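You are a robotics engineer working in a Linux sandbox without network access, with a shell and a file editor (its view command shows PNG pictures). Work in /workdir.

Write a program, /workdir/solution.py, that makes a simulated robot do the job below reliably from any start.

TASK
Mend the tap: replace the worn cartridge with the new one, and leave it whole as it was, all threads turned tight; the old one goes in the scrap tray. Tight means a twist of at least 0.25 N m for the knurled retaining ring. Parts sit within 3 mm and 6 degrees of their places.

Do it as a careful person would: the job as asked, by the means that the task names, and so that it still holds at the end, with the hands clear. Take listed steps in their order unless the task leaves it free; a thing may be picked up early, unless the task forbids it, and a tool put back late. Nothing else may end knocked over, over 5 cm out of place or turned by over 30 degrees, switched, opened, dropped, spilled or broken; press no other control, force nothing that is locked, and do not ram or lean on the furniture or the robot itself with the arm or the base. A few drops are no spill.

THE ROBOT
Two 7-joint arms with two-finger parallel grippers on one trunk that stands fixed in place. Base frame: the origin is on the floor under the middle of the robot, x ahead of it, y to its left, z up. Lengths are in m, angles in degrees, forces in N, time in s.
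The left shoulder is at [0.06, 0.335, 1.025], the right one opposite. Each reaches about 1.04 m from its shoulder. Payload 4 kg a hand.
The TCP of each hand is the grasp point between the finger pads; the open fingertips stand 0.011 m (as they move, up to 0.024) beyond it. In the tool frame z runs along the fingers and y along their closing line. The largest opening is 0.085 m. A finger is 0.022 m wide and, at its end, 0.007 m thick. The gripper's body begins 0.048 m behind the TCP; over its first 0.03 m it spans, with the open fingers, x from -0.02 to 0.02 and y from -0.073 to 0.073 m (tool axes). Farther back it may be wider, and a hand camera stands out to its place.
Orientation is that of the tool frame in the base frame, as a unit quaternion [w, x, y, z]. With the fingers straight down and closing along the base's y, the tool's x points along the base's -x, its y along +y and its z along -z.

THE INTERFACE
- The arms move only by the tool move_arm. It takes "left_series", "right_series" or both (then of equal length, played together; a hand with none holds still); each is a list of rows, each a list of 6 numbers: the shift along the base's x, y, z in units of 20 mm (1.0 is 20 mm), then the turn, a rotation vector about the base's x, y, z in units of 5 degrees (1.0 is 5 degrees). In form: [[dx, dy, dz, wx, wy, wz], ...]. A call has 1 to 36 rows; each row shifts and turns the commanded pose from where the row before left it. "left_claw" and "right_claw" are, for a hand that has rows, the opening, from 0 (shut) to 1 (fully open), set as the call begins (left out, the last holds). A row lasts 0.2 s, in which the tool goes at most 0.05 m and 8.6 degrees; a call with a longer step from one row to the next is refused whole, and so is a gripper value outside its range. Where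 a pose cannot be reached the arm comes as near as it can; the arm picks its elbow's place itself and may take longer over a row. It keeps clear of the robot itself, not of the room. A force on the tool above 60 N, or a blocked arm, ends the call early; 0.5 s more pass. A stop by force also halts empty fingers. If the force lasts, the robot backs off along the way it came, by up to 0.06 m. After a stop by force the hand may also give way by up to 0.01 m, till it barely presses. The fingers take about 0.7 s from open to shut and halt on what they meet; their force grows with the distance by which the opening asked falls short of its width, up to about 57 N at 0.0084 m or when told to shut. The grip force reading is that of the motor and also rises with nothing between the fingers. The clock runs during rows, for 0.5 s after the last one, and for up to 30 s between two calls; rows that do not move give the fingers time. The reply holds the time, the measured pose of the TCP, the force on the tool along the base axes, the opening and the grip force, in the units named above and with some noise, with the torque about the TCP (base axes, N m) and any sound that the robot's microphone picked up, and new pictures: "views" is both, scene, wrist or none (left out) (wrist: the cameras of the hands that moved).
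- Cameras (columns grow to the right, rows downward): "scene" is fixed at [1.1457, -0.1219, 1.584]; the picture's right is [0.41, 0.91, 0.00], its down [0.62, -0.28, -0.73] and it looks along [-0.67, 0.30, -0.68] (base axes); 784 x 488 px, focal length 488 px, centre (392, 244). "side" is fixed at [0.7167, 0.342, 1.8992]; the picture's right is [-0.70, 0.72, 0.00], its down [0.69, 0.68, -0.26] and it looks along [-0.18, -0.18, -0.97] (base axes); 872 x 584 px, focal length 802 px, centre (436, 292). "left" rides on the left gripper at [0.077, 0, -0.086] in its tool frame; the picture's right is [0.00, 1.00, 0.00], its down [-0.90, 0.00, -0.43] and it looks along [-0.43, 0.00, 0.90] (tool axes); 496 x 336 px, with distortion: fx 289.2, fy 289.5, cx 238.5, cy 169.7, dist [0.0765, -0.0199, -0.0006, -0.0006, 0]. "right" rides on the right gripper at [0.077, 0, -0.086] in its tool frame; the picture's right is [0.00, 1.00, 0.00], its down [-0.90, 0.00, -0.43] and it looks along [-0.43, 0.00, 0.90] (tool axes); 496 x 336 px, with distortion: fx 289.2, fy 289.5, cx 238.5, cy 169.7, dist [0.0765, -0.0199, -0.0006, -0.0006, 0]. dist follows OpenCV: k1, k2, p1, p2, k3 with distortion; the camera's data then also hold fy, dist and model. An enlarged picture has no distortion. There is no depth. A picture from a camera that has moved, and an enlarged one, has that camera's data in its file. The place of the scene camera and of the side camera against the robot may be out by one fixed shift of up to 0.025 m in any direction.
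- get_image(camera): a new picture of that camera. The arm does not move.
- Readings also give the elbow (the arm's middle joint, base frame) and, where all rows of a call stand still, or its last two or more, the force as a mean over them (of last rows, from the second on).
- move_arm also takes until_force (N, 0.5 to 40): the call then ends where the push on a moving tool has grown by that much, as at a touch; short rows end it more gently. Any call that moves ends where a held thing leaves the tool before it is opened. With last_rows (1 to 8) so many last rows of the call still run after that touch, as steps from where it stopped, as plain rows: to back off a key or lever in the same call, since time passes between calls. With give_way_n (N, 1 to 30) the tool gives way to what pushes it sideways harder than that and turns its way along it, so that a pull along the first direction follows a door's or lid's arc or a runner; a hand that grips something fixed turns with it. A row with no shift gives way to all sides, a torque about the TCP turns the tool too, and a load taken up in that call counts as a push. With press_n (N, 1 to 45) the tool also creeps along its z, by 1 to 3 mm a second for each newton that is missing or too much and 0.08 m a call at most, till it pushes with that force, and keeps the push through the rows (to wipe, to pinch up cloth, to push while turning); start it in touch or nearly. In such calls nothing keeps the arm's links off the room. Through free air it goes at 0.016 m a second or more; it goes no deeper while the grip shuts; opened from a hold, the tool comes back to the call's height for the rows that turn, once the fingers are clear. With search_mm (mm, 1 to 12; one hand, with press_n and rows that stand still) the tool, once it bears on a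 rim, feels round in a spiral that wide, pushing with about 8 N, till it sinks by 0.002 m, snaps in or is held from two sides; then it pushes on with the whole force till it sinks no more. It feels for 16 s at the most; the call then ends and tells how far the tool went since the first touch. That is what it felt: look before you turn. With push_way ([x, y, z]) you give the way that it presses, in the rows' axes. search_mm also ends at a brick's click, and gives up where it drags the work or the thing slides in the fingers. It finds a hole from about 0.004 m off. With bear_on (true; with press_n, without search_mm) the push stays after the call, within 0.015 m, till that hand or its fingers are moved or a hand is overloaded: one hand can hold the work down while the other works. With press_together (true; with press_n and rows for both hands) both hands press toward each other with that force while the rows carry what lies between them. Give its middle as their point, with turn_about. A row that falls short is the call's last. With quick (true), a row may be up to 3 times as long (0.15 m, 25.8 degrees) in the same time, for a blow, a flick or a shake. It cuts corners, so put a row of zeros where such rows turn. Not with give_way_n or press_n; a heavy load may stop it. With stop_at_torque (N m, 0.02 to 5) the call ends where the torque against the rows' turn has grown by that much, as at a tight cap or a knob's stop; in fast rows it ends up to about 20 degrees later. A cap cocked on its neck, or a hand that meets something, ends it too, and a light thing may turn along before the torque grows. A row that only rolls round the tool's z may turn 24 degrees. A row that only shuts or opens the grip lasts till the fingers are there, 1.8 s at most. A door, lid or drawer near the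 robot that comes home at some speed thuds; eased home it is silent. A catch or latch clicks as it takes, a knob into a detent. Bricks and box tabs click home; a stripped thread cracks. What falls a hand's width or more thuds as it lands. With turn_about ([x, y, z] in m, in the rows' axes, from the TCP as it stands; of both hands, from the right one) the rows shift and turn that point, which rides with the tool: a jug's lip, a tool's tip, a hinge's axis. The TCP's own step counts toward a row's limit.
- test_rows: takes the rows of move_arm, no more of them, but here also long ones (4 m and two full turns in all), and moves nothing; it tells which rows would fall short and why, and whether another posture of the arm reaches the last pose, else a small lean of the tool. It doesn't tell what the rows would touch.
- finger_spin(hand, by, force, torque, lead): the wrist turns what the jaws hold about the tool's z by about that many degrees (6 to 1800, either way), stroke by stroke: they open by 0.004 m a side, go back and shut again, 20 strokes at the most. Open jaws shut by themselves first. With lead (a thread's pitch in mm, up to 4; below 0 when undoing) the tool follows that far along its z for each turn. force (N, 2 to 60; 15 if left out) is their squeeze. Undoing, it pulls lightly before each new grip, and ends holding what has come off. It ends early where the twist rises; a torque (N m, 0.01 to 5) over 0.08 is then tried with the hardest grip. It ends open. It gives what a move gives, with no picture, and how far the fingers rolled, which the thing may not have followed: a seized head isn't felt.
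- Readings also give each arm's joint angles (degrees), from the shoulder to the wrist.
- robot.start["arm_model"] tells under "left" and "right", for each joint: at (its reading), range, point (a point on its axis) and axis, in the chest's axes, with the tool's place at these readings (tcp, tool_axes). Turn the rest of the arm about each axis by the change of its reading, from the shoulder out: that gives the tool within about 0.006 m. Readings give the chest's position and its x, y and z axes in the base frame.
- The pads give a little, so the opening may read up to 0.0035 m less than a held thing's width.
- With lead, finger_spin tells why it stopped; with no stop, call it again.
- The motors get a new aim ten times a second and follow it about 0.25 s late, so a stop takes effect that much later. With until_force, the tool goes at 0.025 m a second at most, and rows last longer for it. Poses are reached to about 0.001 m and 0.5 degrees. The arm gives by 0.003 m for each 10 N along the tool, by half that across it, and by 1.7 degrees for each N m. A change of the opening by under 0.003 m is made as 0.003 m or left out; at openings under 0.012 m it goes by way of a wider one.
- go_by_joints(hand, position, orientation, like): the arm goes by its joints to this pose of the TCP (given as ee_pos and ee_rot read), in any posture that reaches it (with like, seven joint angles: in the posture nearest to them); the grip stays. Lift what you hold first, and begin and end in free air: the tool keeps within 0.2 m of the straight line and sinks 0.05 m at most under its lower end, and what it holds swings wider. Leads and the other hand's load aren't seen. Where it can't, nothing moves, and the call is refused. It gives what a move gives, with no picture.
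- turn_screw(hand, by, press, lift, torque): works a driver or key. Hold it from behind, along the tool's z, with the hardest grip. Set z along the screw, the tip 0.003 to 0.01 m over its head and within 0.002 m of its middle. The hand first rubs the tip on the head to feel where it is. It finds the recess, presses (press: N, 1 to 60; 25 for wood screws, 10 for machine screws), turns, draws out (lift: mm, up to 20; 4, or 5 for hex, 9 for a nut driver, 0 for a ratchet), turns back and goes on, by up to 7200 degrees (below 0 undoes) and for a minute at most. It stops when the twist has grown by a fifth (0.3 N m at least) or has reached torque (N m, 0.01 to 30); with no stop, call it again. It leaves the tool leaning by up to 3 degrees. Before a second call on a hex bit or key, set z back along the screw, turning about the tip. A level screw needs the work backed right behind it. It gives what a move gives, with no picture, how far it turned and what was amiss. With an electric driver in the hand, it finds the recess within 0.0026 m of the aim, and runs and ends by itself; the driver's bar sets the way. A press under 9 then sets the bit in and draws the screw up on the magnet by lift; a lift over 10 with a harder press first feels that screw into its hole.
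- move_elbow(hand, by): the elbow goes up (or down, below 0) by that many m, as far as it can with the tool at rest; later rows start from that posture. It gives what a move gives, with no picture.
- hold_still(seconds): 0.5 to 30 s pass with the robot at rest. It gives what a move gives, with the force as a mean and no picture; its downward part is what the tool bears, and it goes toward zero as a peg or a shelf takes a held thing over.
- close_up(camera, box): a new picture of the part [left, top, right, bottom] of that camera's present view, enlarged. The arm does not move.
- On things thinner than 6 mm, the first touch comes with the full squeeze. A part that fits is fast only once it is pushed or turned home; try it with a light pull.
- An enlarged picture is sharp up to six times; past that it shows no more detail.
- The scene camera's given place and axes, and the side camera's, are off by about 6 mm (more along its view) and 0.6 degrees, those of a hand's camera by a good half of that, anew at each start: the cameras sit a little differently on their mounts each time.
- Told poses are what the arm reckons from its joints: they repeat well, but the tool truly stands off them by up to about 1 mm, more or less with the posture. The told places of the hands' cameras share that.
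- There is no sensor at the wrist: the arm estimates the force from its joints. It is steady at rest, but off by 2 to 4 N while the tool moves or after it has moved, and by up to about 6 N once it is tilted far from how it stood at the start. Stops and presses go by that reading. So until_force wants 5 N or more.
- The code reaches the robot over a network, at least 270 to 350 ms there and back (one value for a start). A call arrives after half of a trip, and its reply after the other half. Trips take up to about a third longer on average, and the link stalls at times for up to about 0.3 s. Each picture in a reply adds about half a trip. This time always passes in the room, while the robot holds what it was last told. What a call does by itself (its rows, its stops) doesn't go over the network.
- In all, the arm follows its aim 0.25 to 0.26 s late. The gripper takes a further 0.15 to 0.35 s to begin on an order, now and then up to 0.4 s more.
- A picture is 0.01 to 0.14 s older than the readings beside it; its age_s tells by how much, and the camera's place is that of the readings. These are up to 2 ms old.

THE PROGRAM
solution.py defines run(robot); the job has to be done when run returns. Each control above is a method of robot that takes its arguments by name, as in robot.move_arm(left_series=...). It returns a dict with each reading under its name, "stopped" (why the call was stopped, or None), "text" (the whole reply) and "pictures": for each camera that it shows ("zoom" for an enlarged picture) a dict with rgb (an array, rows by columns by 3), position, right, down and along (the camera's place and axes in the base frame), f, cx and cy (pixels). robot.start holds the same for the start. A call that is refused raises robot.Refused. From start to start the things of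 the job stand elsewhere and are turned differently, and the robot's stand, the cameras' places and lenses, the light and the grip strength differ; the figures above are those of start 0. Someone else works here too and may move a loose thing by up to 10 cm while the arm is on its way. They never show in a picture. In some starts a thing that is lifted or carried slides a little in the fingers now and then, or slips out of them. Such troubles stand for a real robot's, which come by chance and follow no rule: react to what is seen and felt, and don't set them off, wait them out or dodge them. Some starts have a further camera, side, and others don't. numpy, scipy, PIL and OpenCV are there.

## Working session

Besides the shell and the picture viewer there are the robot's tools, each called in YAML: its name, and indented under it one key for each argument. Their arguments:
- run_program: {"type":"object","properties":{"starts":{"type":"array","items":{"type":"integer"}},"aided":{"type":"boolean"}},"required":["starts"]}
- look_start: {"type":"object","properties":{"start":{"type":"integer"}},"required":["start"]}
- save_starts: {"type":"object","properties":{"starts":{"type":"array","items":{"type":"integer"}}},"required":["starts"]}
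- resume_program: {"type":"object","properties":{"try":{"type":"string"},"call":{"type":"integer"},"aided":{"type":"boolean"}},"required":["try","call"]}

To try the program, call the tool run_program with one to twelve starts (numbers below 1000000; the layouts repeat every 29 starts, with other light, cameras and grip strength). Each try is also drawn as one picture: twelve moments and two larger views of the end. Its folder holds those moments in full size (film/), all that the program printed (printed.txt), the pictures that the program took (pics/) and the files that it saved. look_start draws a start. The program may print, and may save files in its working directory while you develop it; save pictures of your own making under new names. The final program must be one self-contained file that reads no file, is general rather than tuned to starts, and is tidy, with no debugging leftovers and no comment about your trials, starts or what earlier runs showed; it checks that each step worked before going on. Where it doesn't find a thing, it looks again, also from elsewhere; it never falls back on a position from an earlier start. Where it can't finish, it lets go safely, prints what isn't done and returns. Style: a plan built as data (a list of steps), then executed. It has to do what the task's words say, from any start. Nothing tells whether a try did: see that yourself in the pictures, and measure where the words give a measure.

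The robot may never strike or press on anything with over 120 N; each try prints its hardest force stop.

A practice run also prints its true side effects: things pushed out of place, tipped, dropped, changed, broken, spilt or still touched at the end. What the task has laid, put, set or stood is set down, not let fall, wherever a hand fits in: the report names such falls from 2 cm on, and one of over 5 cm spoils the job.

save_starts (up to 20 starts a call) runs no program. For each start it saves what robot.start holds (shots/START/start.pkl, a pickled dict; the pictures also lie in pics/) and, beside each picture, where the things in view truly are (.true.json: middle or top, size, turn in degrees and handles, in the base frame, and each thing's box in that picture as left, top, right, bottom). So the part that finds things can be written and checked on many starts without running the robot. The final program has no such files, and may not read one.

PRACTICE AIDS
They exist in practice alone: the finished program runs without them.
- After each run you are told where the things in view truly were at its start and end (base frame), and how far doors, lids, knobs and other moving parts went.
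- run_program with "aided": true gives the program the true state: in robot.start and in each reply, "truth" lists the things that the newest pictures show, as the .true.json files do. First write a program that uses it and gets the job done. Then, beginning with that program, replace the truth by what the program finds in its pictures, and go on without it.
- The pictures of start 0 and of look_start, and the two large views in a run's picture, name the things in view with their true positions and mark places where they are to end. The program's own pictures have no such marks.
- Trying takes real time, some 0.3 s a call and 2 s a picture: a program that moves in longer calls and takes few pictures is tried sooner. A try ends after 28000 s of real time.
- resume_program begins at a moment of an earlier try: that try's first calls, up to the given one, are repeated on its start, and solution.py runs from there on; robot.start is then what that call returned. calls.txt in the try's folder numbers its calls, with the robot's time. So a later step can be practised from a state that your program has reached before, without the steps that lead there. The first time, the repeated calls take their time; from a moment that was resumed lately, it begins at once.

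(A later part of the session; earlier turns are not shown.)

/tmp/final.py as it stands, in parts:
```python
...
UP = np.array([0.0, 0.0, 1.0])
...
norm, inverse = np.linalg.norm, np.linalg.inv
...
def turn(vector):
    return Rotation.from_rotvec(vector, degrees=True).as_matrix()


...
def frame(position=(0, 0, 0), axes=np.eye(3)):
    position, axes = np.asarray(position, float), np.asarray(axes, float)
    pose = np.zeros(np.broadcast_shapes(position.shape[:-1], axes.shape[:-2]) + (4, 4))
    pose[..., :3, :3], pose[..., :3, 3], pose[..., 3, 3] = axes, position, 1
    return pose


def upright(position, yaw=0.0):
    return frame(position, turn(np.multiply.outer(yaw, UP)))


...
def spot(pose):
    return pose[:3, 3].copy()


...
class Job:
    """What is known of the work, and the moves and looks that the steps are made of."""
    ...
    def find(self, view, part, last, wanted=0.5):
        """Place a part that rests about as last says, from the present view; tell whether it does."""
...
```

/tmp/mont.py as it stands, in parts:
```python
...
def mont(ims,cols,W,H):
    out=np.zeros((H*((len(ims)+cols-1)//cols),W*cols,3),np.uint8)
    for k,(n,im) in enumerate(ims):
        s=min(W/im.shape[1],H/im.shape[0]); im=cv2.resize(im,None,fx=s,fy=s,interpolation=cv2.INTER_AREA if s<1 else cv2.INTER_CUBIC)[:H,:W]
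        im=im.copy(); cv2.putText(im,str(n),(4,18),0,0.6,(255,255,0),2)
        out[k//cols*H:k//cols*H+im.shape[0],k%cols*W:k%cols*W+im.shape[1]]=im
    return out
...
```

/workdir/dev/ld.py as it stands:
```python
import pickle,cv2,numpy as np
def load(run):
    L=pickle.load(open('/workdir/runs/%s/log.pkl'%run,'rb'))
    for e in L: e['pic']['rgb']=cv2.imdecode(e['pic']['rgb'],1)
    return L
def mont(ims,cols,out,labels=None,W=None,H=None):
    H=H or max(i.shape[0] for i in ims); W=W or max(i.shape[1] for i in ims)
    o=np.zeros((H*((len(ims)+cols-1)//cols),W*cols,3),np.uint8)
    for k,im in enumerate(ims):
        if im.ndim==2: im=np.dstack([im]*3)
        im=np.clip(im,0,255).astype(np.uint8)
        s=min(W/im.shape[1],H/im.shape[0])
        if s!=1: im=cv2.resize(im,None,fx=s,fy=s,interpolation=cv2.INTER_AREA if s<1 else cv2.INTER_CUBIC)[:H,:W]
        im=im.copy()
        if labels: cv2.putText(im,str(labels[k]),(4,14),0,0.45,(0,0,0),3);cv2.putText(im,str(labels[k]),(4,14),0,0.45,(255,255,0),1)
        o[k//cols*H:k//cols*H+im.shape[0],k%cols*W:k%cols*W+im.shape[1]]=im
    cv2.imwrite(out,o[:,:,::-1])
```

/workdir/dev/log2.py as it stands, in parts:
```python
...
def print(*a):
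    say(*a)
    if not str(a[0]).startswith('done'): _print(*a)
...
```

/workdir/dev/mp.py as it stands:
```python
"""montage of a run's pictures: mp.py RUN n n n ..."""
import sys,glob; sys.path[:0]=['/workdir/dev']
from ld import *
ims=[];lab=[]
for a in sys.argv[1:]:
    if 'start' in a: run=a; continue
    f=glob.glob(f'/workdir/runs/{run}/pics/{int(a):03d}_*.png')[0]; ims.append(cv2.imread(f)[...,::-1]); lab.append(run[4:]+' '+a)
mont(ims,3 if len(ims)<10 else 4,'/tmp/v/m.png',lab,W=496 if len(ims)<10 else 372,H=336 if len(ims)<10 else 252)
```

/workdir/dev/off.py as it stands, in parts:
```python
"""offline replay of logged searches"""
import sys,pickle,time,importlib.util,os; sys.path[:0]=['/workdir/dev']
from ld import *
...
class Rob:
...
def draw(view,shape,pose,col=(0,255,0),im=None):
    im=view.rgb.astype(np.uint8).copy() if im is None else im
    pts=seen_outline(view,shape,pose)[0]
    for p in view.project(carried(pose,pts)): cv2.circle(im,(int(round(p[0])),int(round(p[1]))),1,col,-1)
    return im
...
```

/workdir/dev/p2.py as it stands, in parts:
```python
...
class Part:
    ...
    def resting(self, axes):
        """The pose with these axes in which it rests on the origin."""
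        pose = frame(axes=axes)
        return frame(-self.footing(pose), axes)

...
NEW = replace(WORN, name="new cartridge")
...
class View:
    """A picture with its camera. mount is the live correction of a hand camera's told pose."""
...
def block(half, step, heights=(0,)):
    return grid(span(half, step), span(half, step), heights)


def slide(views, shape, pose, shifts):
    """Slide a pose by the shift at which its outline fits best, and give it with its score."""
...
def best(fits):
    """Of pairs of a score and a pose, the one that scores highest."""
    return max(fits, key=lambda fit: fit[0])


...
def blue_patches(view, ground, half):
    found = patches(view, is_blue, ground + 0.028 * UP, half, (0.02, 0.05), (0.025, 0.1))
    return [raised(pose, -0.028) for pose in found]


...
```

run_program:
  starts: [1024,1025,1026,1027,1028,1041,2001,2007,2013,2019,2025,2028]

```text
start 1024: the program ran to its end; ended at 604 s after 278 calls; force stops 0; side effects: none; picture: runs/055_start1024/film.png
truly, at the start (base frame, m): new cartridge middle [0.636, -0.357, 0.885], turned -103.0 degrees; knurled retaining ring middle [0.645, -0.23, 0.962], turned -90.0 degrees; mixer handle middle [0.645, -0.209, 0.991], turned -90.0 degrees; mixer tap scrap top [0.643, -0.496, 0.854], turned -83.0 degrees; water hammer damper middle [0.59, 0.205, 0.896], turned -90.0 degrees; damper holder middle [0.59, 0.205, 0.858], turned -90.0 degrees; scrap tray middle [0.643, -0.496, 0.864], turned -83.0 degrees; green handwheel middle [0.585, 0.278, 0.861], turned -90.0 degrees; mixer tap middle [0.63, -0.179, 0.912], turned -90.0 degrees; stop end middle [0.685, 0.23, 0.866], turned -90.0 degrees; spotlight with spliced lead middle [0.801, -0.08,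 0.88], turned -86.0 degrees; appliance valve middle [0.678, 0.292, 0.881], turned -65.0 degrees
truly, at the end (base frame, m): new cartridge middle [0.646, -0.23, 0.963], turned -90.0 degrees; knurled retaining ring middle [0.645, -0.23, 0.962], turned -88.0 degrees; mixer handle middle [0.645, -0.209, 0.991], turned -90.0 degrees; worn cartridge middle [0.646, -0.493, 0.89], turned -115.0 degrees; mixer tap scrap top [0.643, -0.496, 0.854], turned -83.0 degrees
truly, parts that move: handles drawer slides from 0 (shut) to 359 (open) mm: 0 at the start, 0 to 0 on the way, 0 at the end; vice jaw slides from 0 (shut) to 60 (open) mm: 30 at the start, 30 to 30 on the way, 30 at the end; appliance tester switch turns from 0 (shut) to 24 (open) degrees: -0 at the start, -0 to -0 on the way, -0 at the end; appliance test button slides from 0 (shut) to 4 (open) mm: -0 at the start, -0 to -0 on the way, -0 at the end; vice handle turns from 0 (shut) to 3600 (open) degrees: 1800 at the start, 1800 to 1800 on the way, 1800 at the end; heat gun switch turns from 0 (shut) to 24 (open) degrees: -0 at the start, -0 to -0 on the way, -0 at the end; abrasives drawer slides from 0 (shut) to 359 (open) mm: 0 at the start, 0 to 0 on the way, 0 at the end
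done: find the tap
done: measure the tap
done: find the new cartridge and the scrap tray
done: pull the handle off
done: unscrew the ring
done: put the worn cartridge in the scrap tray
done: put the new cartridge in
done: set the ring on
done: screw the ring down
the ring holds a twist of 0.55 N m
done: tighten the ring
done: set the handle on
done: press the handle home
done: take the hands clear

start 1025: the program ran to its end; ended at 658 s after 287 calls; force stops 0; side effects: none; picture: runs/055_start1025/film.png
truly, at the start (base frame, m): new cartridge middle [0.452, -0.307, 0.885], turned -41.0 degrees; knurled retaining ring middle [0.545, -0.18, 0.962], turned -90.0 degrees; mixer handle middle [0.545, -0.159, 0.991], turned -90.0 degrees; mixer tap scrap top [0.542, -0.434, 0.854], turned -77.0 degrees; scrap tray middle [0.542, -0.434, 0.864], turned -77.0 degrees; mixer tap middle [0.53, -0.129, 0.912], turned -90.0 degrees; water hammer damper middle [0.49, 0.255, 0.896], turned -90.0 degrees; spotlight with spliced lead middle [0.701, -0.03, 0.88], turned -86.0 degrees; damper holder middle [0.49, 0.255, 0.858], turned -90.0 degrees; stop end middle [0.585, 0.28, 0.866], turned -90.0 degrees; vice jaw middle [0.77, -0.521, 0.931], slid to 0.03 (shut 0.0, open 0.06); flat pencil middle [0.681, -0.229, 0.853], turned -82.0 degrees
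truly, at the end (base frame, m): new cartridge middle [0.545, -0.181, 0.963], turned -5.0 degrees; knurled retaining ring middle [0.545, -0.18, 0.962], turned 5.0 degrees; mixer handle middle [0.545, -0.159, 0.991], turned -90.0 degrees; worn cartridge middle [0.543, -0.43, 0.89], turned -112.0 degrees; mixer tap scrap top [0.542, -0.434, 0.854], turned -77.0 degrees; yellow handwheel middle [0.485, 0.46, 0.861], turned -90.0 degrees
truly, parts that move: vice jaw slides from 0 (shut) to 60 (open) mm: 30 at the start, 30 to 30 on the way, 30 at the end; handles drawer slides from 0 (shut) to 359 (open) mm: 0 at the start, 0 to 0 on the way, 0 at the end; appliance tester switch turns from 0 (shut) to 24 (open) degrees: -0 at the start, -0 to -0 on the way, -0 at the end; appliance test button slides from 0 (shut) to 4 (open) mm: -0 at the start, -0 to -0 on the way, -0 at the end; vice handle turns from 0 (shut) to 3600 (open) degrees: 1800 at the start, 1800 to 1800 on the way, 1800 at the end; wedges drawer slides from 0 (shut) to 133 (open) mm: 0 at the start, 0 to 0 on the way, 0 at the end; spares drawer slides from 0 (shut) to 133 (open) mm: 0 at the start, 0 to 0 on the way, 0 at the end; heat gun switch turns from 0 (shut) to 24 (open) degrees: -0 at the start, -0 to -0 on the way, -0 at the end
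done: find the tap
done: measure the tap
done: find the new cartridge and the scrap tray
done: pull the handle off
done: unscrew the ring
done: put the worn cartridge in the scrap tray
done: put the new cartridge in
done: set the ring on
done: screw the ring down
the ring holds a twist of 0.52 N m
done: tighten the ring
done: set the handle on
done: press the handle home
done: take the hands clear

start 1026: the program ran to its end; ended at 942 s after 419 calls; force stops 0; side effects: none; picture: runs/055_start1026/film.png
truly, at the start (base frame, m): new cartridge middle [0.584, 0.036, 0.885], turned -158.0 degrees; knurled retaining ring middle [0.595, 0.17, 0.962], turned -90.0 degrees; mixer handle middle [0.595, 0.191, 0.991], turned -90.0 degrees; mixer tap scrap top [0.588, -0.104, 0.854], turned -113.0 degrees; scrap tray middle [0.588, -0.104, 0.864], turned -113.0 degrees; mixer tap middle [0.58, 0.221, 0.912], turned -90.0 degrees
truly, at the end (base frame, m): new cartridge middle [0.595, 0.17, 0.963], turned -105.0 degrees; knurled retaining ring middle [0.595, 0.169, 0.962], turned -53.0 degrees; mixer handle middle [0.595, 0.19, 0.991], turned -90.0 degrees; worn cartridge middle [0.588, -0.102, 0.89], turned -116.0 degrees; mixer tap scrap top [0.588, -0.104, 0.854], turned -113.0 degrees; water hammer damper middle [0.54, 0.605, 0.896], turned -90.0 degrees
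truly, parts that move: handles drawer slides from 0 (shut) to 359 (open) mm: 0 at the start, 0 to 0 on the way, 0 at the end; vice jaw slides from 0 (shut) to 60 (open) mm: 30 at the start, 30 to 30 on the way, 30 at the end; appliance tester switch turns from 0 (shut) to 24 (open) degrees: -0 at the start, -0 to -0 on the way, -0 at the end; appliance test button slides from 0 (shut) to 4 (open) mm: -0 at the start, -0 to -0 on the way, -0 at the end; vice handle turns from 0 (shut) to 3600 (open) degrees: 1800 at the start, 1800 to 1800 on the way, 1800 at the end; heat gun switch turns from 0 (shut) to 24 (open) degrees: -0 at the start, -0 to -0 on the way, -0 at the end; abrasives drawer slides from 0 (shut) to 359 (open) mm: 0 at the start, 0 to 0 on the way, 0 at the end; palm sander switch turns from 0 (shut) to 24 (open) degrees: 0 at the start, 0 to 0 on the way, 0 at the end
done: find the tap
done: measure the tap
done: find the new cartridge and the scrap tray
done: pull the handle off
done: unscrew the ring
done: put the worn cartridge in the scrap tray
done: put the new cartridge in
done: set the ring on
done: screw the ring down
the ring holds a twist of 0.60 N m
done: tighten the ring
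set the handle on: it slipped out of the fingers
set the handle on: the handle is no longer where it was seen
done: set the handle on
done: press the handle home
done: take the hands clear

start 1027: the program ran to its end; ended at 999 s after 467 calls; force stops 0; side effects: none; picture: runs/055_start1027/film.png
truly, at the start (base frame, m): new cartridge middle [0.683, 0.076, 0.885], turned -4.0 degrees; knurled retaining ring middle [0.583, 0.329, 0.962], turned -45.0 degrees; mixer handle middle [0.568, 0.344, 0.991], turned -45.0 degrees; mixer tap scrap top [0.803, 0.17, 0.854], turned -68.0 degrees; mixer tap middle [0.536, 0.355, 0.912], turned -45.0 degrees; spotlight with spliced lead middle [0.588, 0.545, 0.88], turned -41.0 degrees; water hammer damper middle [0.237, 0.598, 0.896], turned -45.0 degrees; flat pencil middle [0.714, 0.391, 0.853], turned -37.0 degrees; damper holder middle [0.237, 0.598, 0.858], turned -45.0 degrees
truly, at the end (base frame, m): new cartridge middle [0.584, 0.329, 0.963], turned -101.0 degrees; knurled retaining ring middle [0.583, 0.329, 0.962], turned -55.0 degrees; mixer handle middle [0.569, 0.344, 0.991], turned -45.0 degrees; worn cartridge middle [0.806, 0.172, 0.89], turned -50.0 degrees; mixer tap scrap top [0.803, 0.17, 0.854], turned -68.0 degrees; water hammer damper middle [0.237, 0.598, 0.896], turned -45.0 degrees; damper holder middle [0.237, 0.598, 0.858], turned -45.0 degrees; stop end middle [0.286, 0.682, 0.866], turned -45.0 degrees; green handwheel middle [0.181, 0.646, 0.861], turned -45.0 degrees; appliance valve middle [0.237, 0.721, 0.881], turned -20.0 degrees; spotlight with spliced lead middle [0.588, 0.545, 0.88], turned -41.0 degrees
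truly, parts that move: handles drawer slides from 0 (shut) to 359 (open) mm: 0 at the start, 0 to 0 on the way, 0 at the end; appliance tester switch turns from 0 (shut) to 24 (open) degrees: -0 at the start, -0 to -0 on the way, -0 at the end; vice jaw slides from 0 (shut) to 60 (open) mm: 30 at the start, 30 to 30 on the way, 30 at the end; vice handle turns from 0 (shut) to 3600 (open) degrees: 1800 at the start, 1800 to 1800 on the way, 1800 at the end; appliance test button slides from 0 (shut) to 4 (open) mm: -0 at the start, -0 to -0 on the way, -0 at the end; heat gun switch turns from 0 (shut) to 24 (open) degrees: -0 at the start, -0 to -0 on the way, -0 at the end; abrasives drawer slides from 0 (shut) to 359 (open) mm: 0 at the start, 0 to 0 on the way, 0 at the end
done: find the tap
done: measure the tap
done: find the new cartridge and the scrap tray
done: pull the handle off
done: unscrew the ring
done: put the worn cartridge in the scrap tray
put the new cartridge in: it slipped out of the fingers
put the new cartridge in: the new cartridge is no longer where it was seen
put the new cartridge in: the new cartridge is no longer where it was seen
put the new cartridge in: the new cartridge is no longer where it was seen
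done: put the new cartridge in
done: set the ring on
done: screw the ring down
the ring holds a twist of 0.52 N m
done: tighten the ring
done: set the handle on
done: press the handle home
done: take the hands clear

start 1028: the program ran to its end; ended at 745 s after 340 calls; force stops 0; side effects: none; picture: runs/055_start1028/film.png
truly, at the start (base frame, m): new cartridge middle [0.529, -0.45, 0.885], turned 68.0 degrees; knurled retaining ring middle [0.595, -0.23, 0.962], turned -90.0 degrees; mixer handle middle [0.595, -0.209, 0.991], turned -90.0 degrees; mixer tap scrap top [0.649, -0.511, 0.854], turned -160.0 degrees; water hammer damper middle [0.54, 0.205, 0.896], turned -90.0 degrees; mixer tap middle [0.58, -0.179, 0.912], turned -90.0 degrees; damper holder middle [0.54, 0.205, 0.858], turned -90.0 degrees; spotlight with spliced lead middle [0.751, -0.08, 0.88], turned -86.0 degrees; stop end middle [0.635, 0.23, 0.866], turned -90.0 degrees; green handwheel middle [0.535, 0.278, 0.861], turned -90.0 degrees; scrap tray middle [0.649, -0.511, 0.864], turned -160.0 degrees
truly, at the end (base frame, m): new cartridge middle [0.595, -0.23, 0.963], turned 72.0 degrees; knurled retaining ring middle [0.595, -0.23, 0.962], turned -69.0 degrees; mixer handle middle [0.595, -0.209, 0.991], turned -90.0 degrees; worn cartridge middle [0.651, -0.509, 0.89], turned -118.0 degrees; mixer tap scrap top [0.649, -0.511, 0.854], turned -160.0 degrees
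truly, parts that move: handles drawer slides from 0 (shut) to 359 (open) mm: 0 at the start, 0 to 0 on the way, 0 at the end; vice jaw slides from 0 (shut) to 60 (open) mm: 30 at the start, 30 to 30 on the way, 30 at the end; appliance tester switch turns from 0 (shut) to 24 (open) degrees: -0 at the start, -0 to -0 on the way, -0 at the end; appliance test button slides from 0 (shut) to 4 (open) mm: -0 at the start, -0 to -0 on the way, -0 at the end; vice handle turns from 0 (shut) to 3600 (open) degrees: 1800 at the start, 1800 to 1800 on the way, 1800 at the end; heat gun switch turns from 0 (shut) to 24 (open) degrees: -0 at the start, -0 to -0 on the way, -0 at the end; abrasives drawer slides from 0 (shut) to 359 (open) mm: 0 at the start, 0 to 0 on the way, 0 at the end
done: find the tap
done: measure the tap
done: find the new cartridge and the scrap tray
done: pull the handle off
done: unscrew the ring
done: put the worn cartridge in the scrap tray
done: put the new cartridge in
set the ring on: the fingers met something on their way to the ring
done: set the ring on
done: screw the ring down
the ring holds a twist of 0.47 N m
done: tighten the ring
done: set the handle on
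done: press the handle home
done: take the hands clear

start 1041: the program ran to its end; ended at 647 s after 293 calls; force stops 0; side effects: none; picture: runs/055_start1041/film.png
truly, at the start (base frame, m): new cartridge middle [0.707, 0.125, 0.885], turned 147.0 degrees; knurled retaining ring middle [0.654, 0.258, 0.962], turned -45.0 degrees; mixer handle middle [0.639, 0.273, 0.991], turned -45.0 degrees; mixer tap scrap top [0.849, 0.069, 0.854], turned -26.0 degrees; water hammer damper middle [0.308, 0.527, 0.896], turned -45.0 degrees; mixer tap middle [0.607, 0.284, 0.912], turned -45.0 degrees; damper holder middle [0.308, 0.527, 0.858], turned -45.0 degrees; green handwheel middle [0.252, 0.575, 0.861], turned -45.0 degrees
truly, at the end (base frame, m): new cartridge middle [0.654, 0.258, 0.963], turned 155.0 degrees; knurled retaining ring middle [0.654, 0.258, 0.962], turned -29.0 degrees; mixer handle middle [0.64, 0.273, 0.991], turned -45.0 degrees; worn cartridge middle [0.853, 0.073, 0.89], turned -56.0 degrees; mixer tap scrap top [0.85, 0.069, 0.854], turned -26.0 degrees; water hammer damper middle [0.308, 0.527, 0.896], turned -45.0 degrees; damper holder middle [0.308, 0.527, 0.858], turned -45.0 degrees; green handwheel middle [0.252, 0.575, 0.861], turned -45.0 degrees; appliance valve middle [0.308, 0.65, 0.881], turned -20.0 degrees; stop end middle [0.357, 0.612, 0.866], turned -45.0 degrees; yellow handwheel middle [0.159, 0.668, 0.861], turned -45.0 degrees; appliance valve middle [0.222, 0.736, 0.881], turned -35.0 degrees
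truly, parts that move: handles drawer slides from 0 (shut) to 359 (open) mm: 0 at the start, 0 to 0 on the way, 0 at the end; appliance tester switch turns from 0 (shut) to 24 (open) degrees: -0 at the start, -0 to -0 on the way, -0 at the end; vice jaw slides from 0 (shut) to 60 (open) mm: 30 at the start, 30 to 30 on the way, 30 at the end; vice handle turns from 0 (shut) to 3600 (open) degrees: 1800 at the start, 1800 to 1800 on the way, 1800 at the end; appliance test button slides from 0 (shut) to 4 (open) mm: -0 at the start, -0 to -0 on the way, -0 at the end; heat gun switch turns from 0 (shut) to 24 (open) degrees: -0 at the start, -0 to -0 on the way, -0 at the end; knobs drawer slides from 0 (shut) to 133 (open) mm: 0 at the start, 0 to 0 on the way, 0 at the end; abrasives drawer slides from 0 (shut) to 359 (open) mm: 0 at the start, 0 to 0 on the way, 0 at the end
done: find the tap
done: measure the tap
done: find the new cartridge and the scrap tray
done: pull the handle off
done: unscrew the ring
done: put the worn cartridge in the scrap tray
done: put the new cartridge in
done: set the ring on
done: screw the ring down
the ring holds a twist of 0.47 N m
done: tighten the ring
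done: set the handle on
done: press the handle home
done: take the hands clear

start 2001: the program ran to its end; ended at 694 s after 317 calls; force stops 0; side effects: none; picture: runs/055_start2001/film.png
truly, at the start (base frame, m): new cartridge middle [0.637, 0.143, 0.885], turned -108.0 degrees; knurled retaining ring middle [0.583, 0.329, 0.962], turned -45.0 degrees; mixer handle middle [0.569, 0.344, 0.991], turned -45.0 degrees; mixer tap scrap top [0.829, 0.176, 0.854], turned -53.0 degrees; mixer tap middle [0.537, 0.354, 0.912], turned -45.0 degrees; water hammer damper middle [0.237, 0.598, 0.896], turned -45.0 degrees; spotlight with spliced lead middle [0.588, 0.545, 0.88], turned -41.0 degrees; damper holder middle [0.237, 0.598, 0.858], turned -45.0 degrees; stop end middle [0.286, 0.682, 0.866], turned -45.0 degrees; green handwheel middle [0.182, 0.646, 0.861], turned -45.0 degrees
truly, at the end (base frame, m): new cartridge middle [0.584, 0.329, 0.963], turned -112.0 degrees; knurled retaining ring middle [0.584, 0.329, 0.962], turned -53.0 degrees; mixer handle middle [0.569, 0.344, 0.991], turned -45.0 degrees; worn cartridge middle [0.832, 0.18, 0.89], turned -55.0 degrees; mixer tap scrap top [0.829, 0.176, 0.854], turned -53.0 degrees; water hammer damper middle [0.237, 0.598, 0.896], turned -45.0 degrees; damper holder middle [0.237, 0.598, 0.858], turned -45.0 degrees; stop end middle [0.286, 0.682, 0.866], turned -45.0 degrees; green handwheel middle [0.182, 0.646, 0.861], turned -45.0 degrees; appliance valve middle [0.238, 0.721, 0.881], turned -20.0 degrees; spotlight with spliced lead middle [0.588, 0.545, 0.88], turned -41.0 degrees
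truly, parts that move: handles drawer slides from 0 (shut) to 359 (open) mm: 0 at the start, 0 to 0 on the way, 0 at the end; appliance tester switch turns from 0 (shut) to 24 (open) degrees: -0 at the start, -0 to -0 on the way, -0 at the end; vice jaw slides from 0 (shut) to 60 (open) mm: 30 at the start, 30 to 30 on the way, 30 at the end; vice handle turns from 0 (shut) to 3600 (open) degrees: 1800 at the start, 1800 to 1800 on the way, 1800 at the end; appliance test button slides from 0 (shut) to 4 (open) mm: -0 at the start, -0 to -0 on the way, -0 at the end; odds drawer slides from 0 (shut) to 133 (open) mm: 0 at the start, 0 to 0 on the way, 0 at the end; heat gun switch turns from 0 (shut) to 24 (open) degrees: -0 at the start, -0 to -0 on the way, -0 at the end; abrasives drawer slides from 0 (shut) to 359 (open) mm: 0 at the start, 0 to 0 on the way, 0 at the end
done: find the tap
done: measure the tap
done: find the new cartridge and the scrap tray
done: pull the handle off
done: unscrew the ring
put the worn cartridge in the scrap tray: it slipped out of the fingers
done: put the worn cartridge in the scrap tray
done: put the new cartridge in
done: set the ring on
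done: screw the ring down
the ring holds a twist of 0.46 N m
done: tighten the ring
done: set the handle on
done: press the handle home
done: take the hands clear

start 2007: the program ran to its end; ended at 639 s after 296 calls; force stops 0; side effects: none; picture: runs/055_start2007/film.png
truly, at the start (base frame, m): new cartridge middle [0.554, 0.127, 0.885], turned 150.0 degrees; knurled retaining ring middle [0.595, 0.27, 0.962], turned -90.0 degrees; mixer handle middle [0.595, 0.291, 0.991], turned -90.0 degrees; mixer tap scrap top [0.596, 0.015, 0.854], turned -82.0 degrees; mixer tap middle [0.58, 0.321, 0.912], turned -90.0 degrees; scrap tray middle [0.596, 0.015, 0.864], turned -82.0 degrees
truly, at the end (base frame, m): new cartridge middle [0.596, 0.27, 0.963], turned 146.0 degrees; knurled retaining ring middle [0.595, 0.27, 0.962], turned -95.0 degrees; mixer handle middle [0.595, 0.291, 0.991], turned -89.0 degrees; worn cartridge middle [0.599, 0.017, 0.89], turned -113.0 degrees; mixer tap scrap top [0.596, 0.015, 0.854], turned -82.0 degrees
truly, parts that move: handles drawer slides from 0 (shut) to 359 (open) mm: 0 at the start, 0 to 0 on the way, 0 at the end; vice jaw slides from 0 (shut) to 60 (open) mm: 30 at the start, 30 to 30 on the way, 30 at the end; appliance tester switch turns from 0 (shut) to 24 (open) degrees: -0 at the start, -0 to -0 on the way, -0 at the end; appliance test button slides from 0 (shut) to 4 (open) mm: -0 at the start, -0 to -0 on the way, -0 at the end; vice handle turns from 0 (shut) to 3600 (open) degrees: 1800 at the start, 1800 to 1800 on the way, 1800 at the end; spares drawer slides from 0 (shut) to 133 (open) mm: 0 at the start, 0 to 0 on the way, 0 at the end; heat gun switch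 turns from 0 (shut) to 24 (open) degrees: -0 at the start, -0 to -0 on the way, -0 at the end; abrasives drawer slides from 0 (shut) to 359 (open) mm: 0 at the start, 0 to 0 on the way, 0 at the end
done: find the tap
done: measure the tap
done: find the new cartridge and the scrap tray
done: pull the handle off
done: unscrew the ring
done: put the worn cartridge in the scrap tray
done: put the new cartridge in
done: set the ring on
done: screw the ring down
the ring holds a twist of 0.47 N m
done: tighten the ring
done: set the handle on
done: press the handle home
done: take the hands clear

start 2013: the program ran to its end; ended at 673 s after 303 calls; force stops 0; side effects: none; picture: runs/055_start2013/film.png
truly, at the start (base frame, m): new cartridge middle [0.683, 0.076, 0.885], turned -4.0 degrees; knurled retaining ring middle [0.583, 0.329, 0.962], turned -45.0 degrees; mixer handle middle [0.569, 0.344, 0.991], turned -45.0 degrees; mixer tap scrap top [0.803, 0.17, 0.854], turned -68.0 degrees; water hammer damper middle [0.237, 0.598, 0.896], turned -45.0 degrees; mixer tap middle [0.537, 0.354, 0.912], turned -45.0 degrees; damper holder middle [0.237, 0.598, 0.858], turned -45.0 degrees; spotlight with spliced lead middle [0.588, 0.545, 0.88], turned -41.0 degrees; stop end middle [0.286, 0.682, 0.866], turned -45.0 degrees; green handwheel middle [0.182, 0.646, 0.861], turned -45.0 degrees
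truly, at the end (base frame, m): new cartridge middle [0.583, 0.329, 0.963], turned 59.0 degrees; knurled retaining ring middle [0.583, 0.329, 0.962], turned -27.0 degrees; mixer handle middle [0.568, 0.344, 0.991], turned -45.0 degrees; worn cartridge middle [0.806, 0.173, 0.89], turned -56.0 degrees; mixer tap scrap top [0.803, 0.17, 0.854], turned -68.0 degrees; water hammer damper middle [0.237, 0.598, 0.896], turned -45.0 degrees; damper holder middle [0.237, 0.598, 0.858], turned -45.0 degrees; stop end middle [0.286, 0.682, 0.866], turned -45.0 degrees; green handwheel middle [0.182, 0.646, 0.861], turned -45.0 degrees; appliance valve middle [0.238, 0.721, 0.881], turned -20.0 degrees; spotlight with spliced lead middle [0.588, 0.545, 0.88], turned -41.0 degrees
truly, parts that move: handles drawer slides from 0 (shut) to 359 (open) mm: 0 at the start, 0 to 0 on the way, 0 at the end; appliance tester switch turns from 0 (shut) to 24 (open) degrees: -0 at the start, -0 to -0 on the way, -0 at the end; vice jaw slides from 0 (shut) to 60 (open) mm: 30 at the start, 30 to 30 on the way, 30 at the end; vice handle turns from 0 (shut) to 3600 (open) degrees: 1800 at the start, 1800 to 1800 on the way, 1800 at the end; appliance test button slides from 0 (shut) to 4 (open) mm: -0 at the start, -0 to -0 on the way, -0 at the end; wedges drawer slides from 0 (shut) to 133 (open) mm: 0 at the start, 0 to 0 on the way, 0 at the end; heat gun switch turns from 0 (shut) to 24 (open) degrees: -0 at the start, -0 to -0 on the way, -0 at the end; odds drawer slides from 0 (shut) to 133 (open) mm: 0 at the start, 0 to 0 on the way, 0 at the end
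done: find the tap
done: measure the tap
done: find the new cartridge and the scrap tray
done: pull the handle off
done: unscrew the ring
done: put the worn cartridge in the scrap tray
done: put the new cartridge in
done: set the ring on
done: screw the ring down
the ring holds a twist of 0.50 N m
done: tighten the ring
done: set the handle on
done: press the handle home
done: take the hands clear

start 2019: the program ran to its end; ended at 632 s after 282 calls; force stops 0; side effects: none; picture: runs/055_start2019/film.png
truly, at the start (base frame, m): new cartridge middle [0.471, -0.06, 0.885], turned -63.0 degrees; knurled retaining ring middle [0.545, 0.22, 0.962], turned -90.0 degrees; mixer handle middle [0.545, 0.241, 0.991], turned -90.0 degrees; mixer tap scrap top [0.54, 0.049, 0.854], turned 1.0 degrees; scrap tray middle [0.54, 0.049, 0.864], turned 1.0 degrees; mixer tap middle [0.53, 0.271, 0.912], turned -90.0 degrees
truly, at the end (base frame, m): new cartridge middle [0.543, 0.219, 0.963], turned 45.0 degrees; knurled retaining ring middle [0.544, 0.219, 0.962], turned -86.0 degrees; mixer handle middle [0.544, 0.24, 0.991], turned -91.0 degrees; worn cartridge middle [0.542, 0.051, 0.89], turned -106.0 degrees; mixer tap scrap top [0.54, 0.049, 0.854], turned 1.0 degrees; water hammer damper middle [0.49, 0.655, 0.896], turned -90.0 degrees
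truly, parts that move: handles drawer slides from 0 (shut) to 359 (open) mm: 0 at the start, 0 to 0 on the way, 0 at the end; appliance tester switch turns from 0 (shut) to 24 (open) degrees: -0 at the start, -0 to -0 on the way, -0 at the end; vice jaw slides from 0 (shut) to 60 (open) mm: 30 at the start, 30 to 30 on the way, 30 at the end; appliance test button slides from 0 (shut) to 4 (open) mm: -0 at the start, -0 to -0 on the way, -0 at the end; vice handle turns from 0 (shut) to 3600 (open) degrees: 1800 at the start, 1800 to 1800 on the way, 1800 at the end; heat gun switch turns from 0 (shut) to 24 (open) degrees: -0 at the start, -0 to -0 on the way, -0 at the end; abrasives drawer slides from 0 (shut) to 359 (open) mm: 0 at the start, 0 to 0 on the way, 0 at the end
done: find the tap
done: measure the tap
done: find the new cartridge and the scrap tray
done: pull the handle off
done: unscrew the ring
done: put the worn cartridge in the scrap tray
done: put the new cartridge in
done: set the ring on
done: screw the ring down
the ring holds a twist of 0.54 N m
done: tighten the ring
done: set the handle on
done: press the handle home
done: take the hands clear

start 2025: the program ran to its end; ended at 636 s after 295 calls; force stops 0; side effects: none; picture: runs/055_start2025/film.png
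truly, at the start (base frame, m): new cartridge middle [0.414, 0.189, 0.885], turned 9.0 degrees; knurled retaining ring middle [0.445, 0.32, 0.962], turned -90.0 degrees; mixer handle middle [0.445, 0.341, 0.991], turned -90.0 degrees; mixer tap scrap top [0.472, 0.066, 0.854], turned -76.0 degrees; scrap tray middle [0.472, 0.066, 0.864], turned -76.0 degrees; mixer tap middle [0.43, 0.371, 0.912], turned -90.0 degrees; vice jaw middle [0.67, -0.021, 0.931], slid to 0.03 (shut 0.0, open 0.06); vice handle middle [0.67, -0.104, 0.925], turned to 1800.0 degrees (shut 0.0, open 3600.0); spotlight with spliced lead middle [0.601, 0.469, 0.88], turned -86.0 degrees; flat pencil middle [0.581, 0.271, 0.853], turned -82.0 degrees
truly, at the end (base frame, m): new cartridge middle [0.445, 0.32, 0.963], turned 31.0 degrees; knurled retaining ring middle [0.445, 0.32, 0.962], turned -90.0 degrees; mixer handle middle [0.445, 0.341, 0.991], turned -90.0 degrees; worn cartridge middle [0.474, 0.068, 0.89], turned -121.0 degrees; mixer tap scrap top [0.472, 0.066, 0.854], turned -76.0 degrees; mixer tap middle [0.43, 0.371, 0.912], turned -90.0 degrees
truly, parts that move: vice jaw slides from 0 (shut) to 60 (open) mm: 30 at the start, 30 to 30 on the way, 30 at the end; vice handle turns from 0 (shut) to 3600 (open) degrees: 1800 at the start, 1800 to 1800 on the way, 1800 at the end; handles drawer slides from 0 (shut) to 359 (open) mm: 0 at the start, 0 to 0 on the way, 0 at the end; abrasives drawer slides from 0 (shut) to 359 (open) mm: 0 at the start, 0 to 0 on the way, 0 at the end
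done: find the tap
done: measure the tap
done: find the new cartridge and the scrap tray
done: pull the handle off
done: unscrew the ring
done: put the worn cartridge in the scrap tray
done: put the new cartridge in
done: set the ring on
done: screw the ring down
the ring holds a twist of 0.46 N m
done: tighten the ring
done: set the handle on
done: press the handle home
done: take the hands clear

start 2028: the program ran to its end; ended at 665 s after 301 calls; force stops 0; side effects: none; picture: runs/055_start2028/film.png
truly, at the start (base frame, m): new cartridge middle [0.388, -0.037, 0.885], turned -97.0 degrees; knurled retaining ring middle [0.612, 0.053, 0.962], turned -135.0 degrees; mixer handle middle [0.626, 0.068, 0.991], turned -135.0 degrees; mixer tap scrap top [0.466, -0.123, 0.854], turned -141.0 degrees; scrap tray middle [0.466, -0.123, 0.864], turned -141.0 degrees; vice jaw middle [0.53, -0.347, 0.931], slid to 0.03 (shut 0.0, open 0.06); vice handle middle [0.471, -0.406, 0.925], turned to 1800.0 degrees (shut 0.0, open 3600.0)
truly, at the end (base frame, m): new cartridge middle [0.611, 0.053, 0.963], turned -92.0 degrees; knurled retaining ring middle [0.612, 0.053, 0.962], turned -142.0 degrees; mixer handle middle [0.626, 0.068, 0.991], turned -134.0 degrees; worn cartridge middle [0.467, -0.121, 0.89], turned -155.0 degrees; mixer tap scrap top [0.466, -0.123, 0.854], turned -141.0 degrees; vice handle middle [0.471, -0.406, 0.925], turned to 1800.0 degrees (shut 0.0, open 3600.0); vice jaw middle [0.53, -0.347, 0.931], slid to 0.03 (shut 0.0, open 0.06)
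truly, parts that move: vice jaw slides from 0 (shut) to 60 (open) mm: 30 at the start, 30 to 30 on the way, 30 at the end; vice handle turns from 0 (shut) to 3600 (open) degrees: 1800 at the start, 1800 to 1800 on the way, 1800 at the end; appliance tester switch turns from 0 (shut) to 24 (open) degrees: -0 at the start, -0 to -0 on the way, -0 at the end; appliance test button slides from 0 (shut) to 4 (open) mm: -0 at the start, -0 to -0 on the way, -0 at the end; abrasives drawer slides from 0 (shut) to 359 (open) mm: 0 at the start, 0 to 0 on the way, 0 at the end
done: find the tap
done: measure the tap
done: find the new cartridge and the scrap tray
done: pull the handle off
done: unscrew the ring
done: put the worn cartridge in the scrap tray
done: put the new cartridge in
done: set the ring on
done: screw the ring down
the ring holds a twist of 0.47 N m
done: tighten the ring
done: set the handle on
done: press the handle home
done: take the hands clear
```

```bash
cd /workdir; for s in 1027 1028; do ls runs/055_start$s/pics | grep png | sed 's/.png//; s/_left//; s/_right//; s/_zoom/z/' | sort -n | awk '$1+0>165 && $1+0<400' | tr '\n' ' '; echo; done
```

```text
169 179 181 182z 186 187z 198 199z 201 202z 204 206z 208 211 213 216 219 221 223 225 228 230 232 234 237 238z 240 241z 243 244z 248 249z 254 255z 258 259z 265 266z 278 280 282 284 286 289 292 294 296 298 300 302 305 306z 308 309z 311 312z 316 317z 322 323z 326 327z 336 344 345z 348 349z 358 368 369z 372 373z 382 383z 390 391z 393 394z 397 398z 
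167 177 179 180z 184 185z 195 196z 204 205z 207 208z 211 212z 223 224z 226 228 231 233 236 238 240 242 245 247 249 251 254 255z 257 258z 260 261z 265 266z 275 276z 284 285z 287 288z 303 304z 332 333z 335 336z 339 340z 350 351z 358 359z 361 362z 384 385z 
```

View /workdir/runs/055_start1027/film.png

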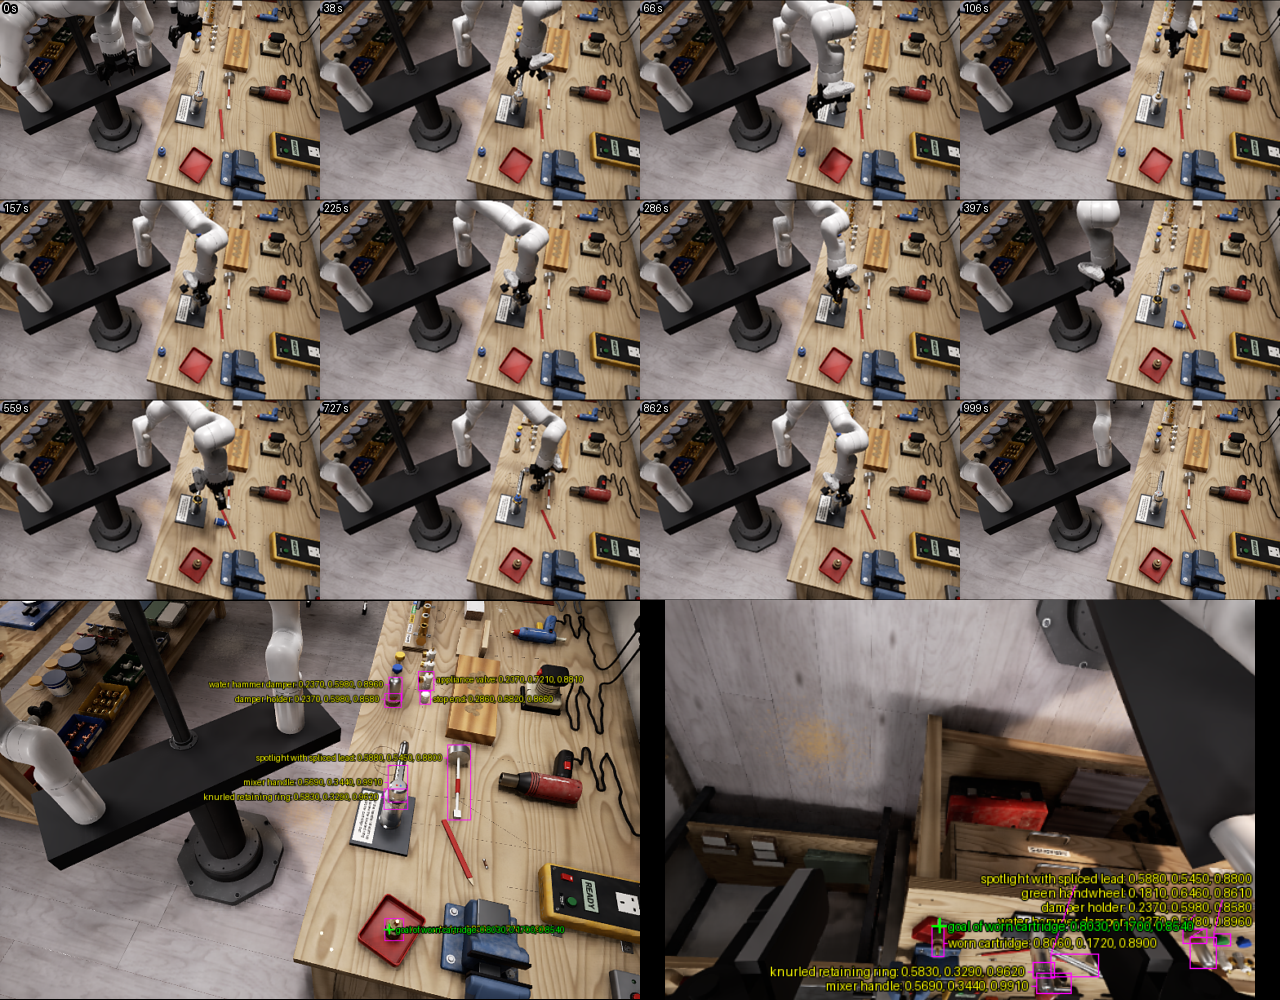

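```bash
cd /workdir; python3 dev/mp.py 055_start1027 248 254 258 265 316 322 326 336 055_start1028 207 211 223 265
```

```text
(no output)
```

View /tmp/v/m.png

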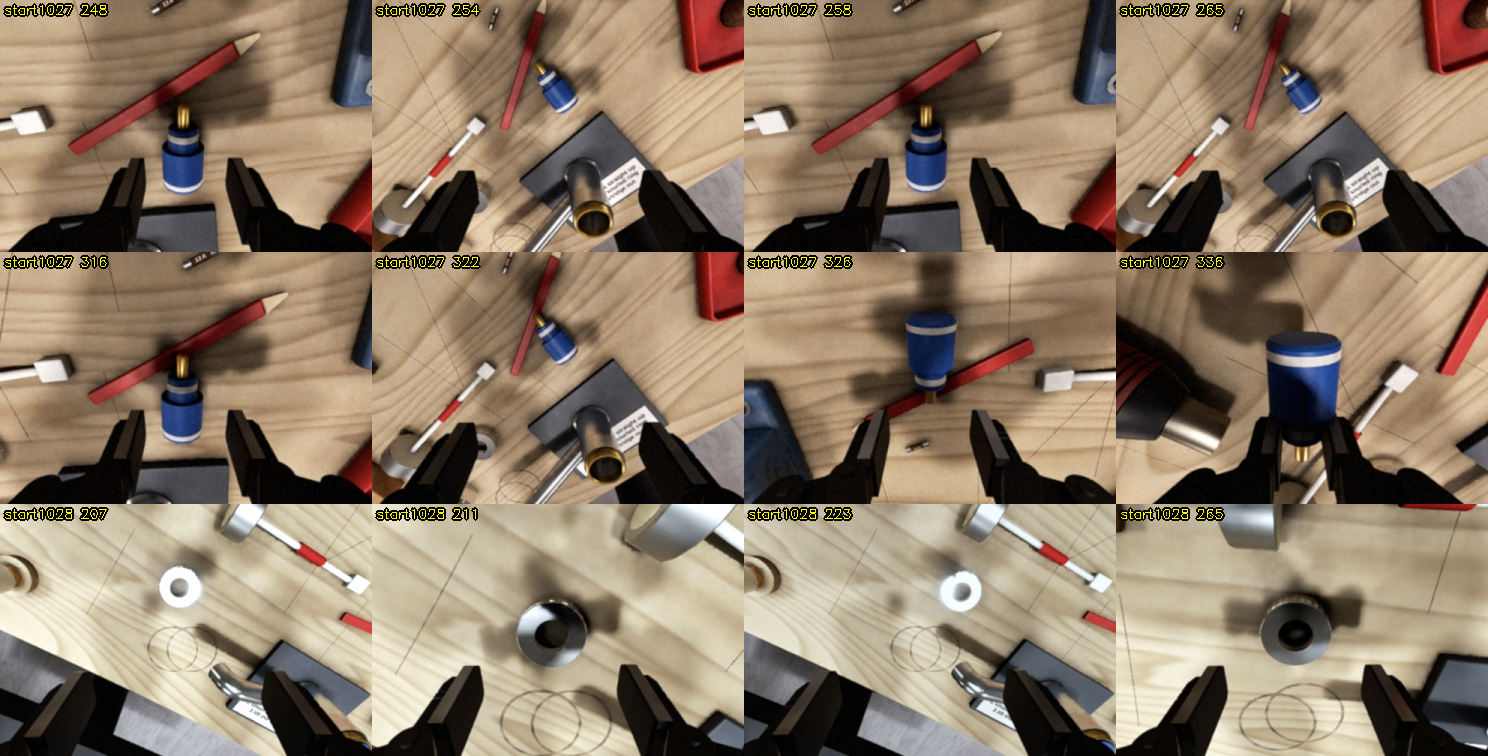

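```bash
cd /workdir; grep -n "def blank" -A12 dev/p2.py; grep -n "def project" -A14 dev/p2.py; grep -n "def colour_fits" -A18 dev/p2.py; cat > /tmp/d7.py <<'E'
import sys,json,glob; sys.path[:0]=['/workdir/dev']
from off import *
cam=frame([0.077,0,-0.086],np.column_stack([[0,1,0],[-0.9026,0,-0.4305],[-0.4305,0,0.9026]]))
def V(n,op,tool=None):
    f=glob.glob(f'/workdir/runs/055_start1027/pics/{n}_*.json')[0]; p=json.load(open(f)); p['rgb']=cv2.imread(f[:-4]+'png')[...,::-1]
    if tool is None: tool=View(p).told@inverse(cam)
    return View(p,np.zeros(6),tool,op)
M=[]; m0=F.merit
def mm(*a):
    r=m0(*a); M.append(round(float(r[0]),2)); return r
F.merit=mm
c0=F.colour_fits
def cc(*a):
    r=c0(*a); M.append(bool(r)); return r
F.colour_fits=cc
j=Job(Rob(0)); j.arm=j.arms[0]; j.tap=upright([0.583,0.329,0.85],135); j.bench=0.85; j.poses={}
v=V(254,0.085); c=V(255,0.085,v.tool); j.enlarge=lambda *a:c
G=list(blue_patches(v,spot(j.tap),0.3)); print(len(G))
p=spot(G[0]); p[2]=0.85
fits=[slide([c],NEW.shape,frame(p)@NEW.resting(turn(y*UP)@turn([0,90,0])),block(0.03,0.002)) for y in range(0,360,10)]
pose=best(fits)[1]; print(j.find(v,NEW,pose),M); pose=j.poses[NEW]; ims=[]
for n in (248,258):
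    v=V(n,0.046); c=V(n+1,0.046,v.tool); M.clear(); print(n,j.find(v,NEW,pose,0.37),M); ims.append(draw(c,NEW.shape,pose))
    print({k:getattr(x,'shape',None) for k,x in vars(c).items()})
mont(ims,2,'/tmp/v/m.png',W=372,H=252)
E
python3 /tmp/d7.py
```

```text
162:    def blank(self, corners):
163-        """Leave out what lies behind a thing with these corners."""
164-        cv2.fillConvexPoly(self.clear, cv2.convexHull(self.project(corners).round().astype(np.int32)), 0)
165-
166-    @property
167-    def pose(self):
168-        return nudged(self.told, self.mount)
169-
170-    def shows(self, points):
171-        return sample(self.clear, self.project(np.atleast_2d(points))) > 0.99
172-
173-    @functools.cached_property
174-    def grain(self):
191:    def project(self, points):
192-        pose, lens = self.pose, self.picture
193-        x, y, depth = np.moveaxis((points - pose[:3, 3]) @ pose[:3, :3], -1, 0)
194-        x, y = x / np.maximum(depth, 0.005), y / np.maximum(depth, 0.005)
195-        if lens.get("dist") is not None:
196-            k1, k2, p1, p2, k3 = lens["dist"]
197-            r2 = np.minimum(x * x + y * y, 2.0)
198-            gain = 1 + r2 * (k1 + r2 * (k2 + r2 * k3))
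199-            x, y = (x * gain + 2 * p1 * x * y + p2 * (r2 + 2 * x * x),
200-                    y * gain + 2 * p2 * x * y + p1 * (r2 + 2 * y * y))
201-        return np.stack([lens["f"] * x + lens["cx"], lens.get("fy", lens["f"]) * y + lens["cy"]], -1) - 0.5
202-
203-    def scale(self, point):
204-        """Pixels to the metre at a point."""
205-        return self.picture["f"] / max((point - spot(self.pose)) @ self.pose[:3, 2], 0.02)
408:def colour_fits(view, part, pose):
409-    """The new cartridge is blue, and no other part is."""
410-    points = carried(pose, 0.015 * heading(np.arange(0, 360, 15)) + 0.034 * UP)
411-    pixels = view.project(points[view.shows(points)])
412-    return len(pixels) > 4 and (is_blue(sample(view.rgb, pixels)).mean() > 0.35) == (part is NEW)
413-
414-
415-def tilts(most, step=10):
416-    """Turns that tilt the vertical all ways, by up to most."""
417-    return [turn(tilt * heading(way)) for tilt in np.arange(0, most + 1, step)
418-            for way in np.linspace(0, 360, max(1, round(360 * np.sin(np.radians(tilt)) / step)), endpoint=False)]
419-
420-
421-def fit_freely(views, part, shape, body, starts, shifts, trust):
422-    """The score and the pose of a part whose round body lies at one of the starts, give or take the shifts.
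423-
424-    trust tells for a pose, from 0 to 1, whether the part can be there.
425-    """
426-    def rated(score, pose):
1
True [0.62, 0.62, True]
248 True [0.69, 0.69, True]
{'picture': None, 'mount': (6,), 'tool': (4, 4), 'rgb': (331, 496, 3), 'told': (4, 4), 'smooth': (331, 496, 3), 'clear': (331, 496), 'grain': (331, 496, 2), 'streaks': (12, 331, 496)}
258 False [0.66, 0.65, False]
{'picture': None, 'mount': (6,), 'tool': (4, 4), 'rgb': (331, 496, 3), 'told': (4, 4), 'smooth': (331, 496, 3), 'clear': (331, 496), 'grain': (331, 496, 2), 'streaks': (12, 331, 496)}
```

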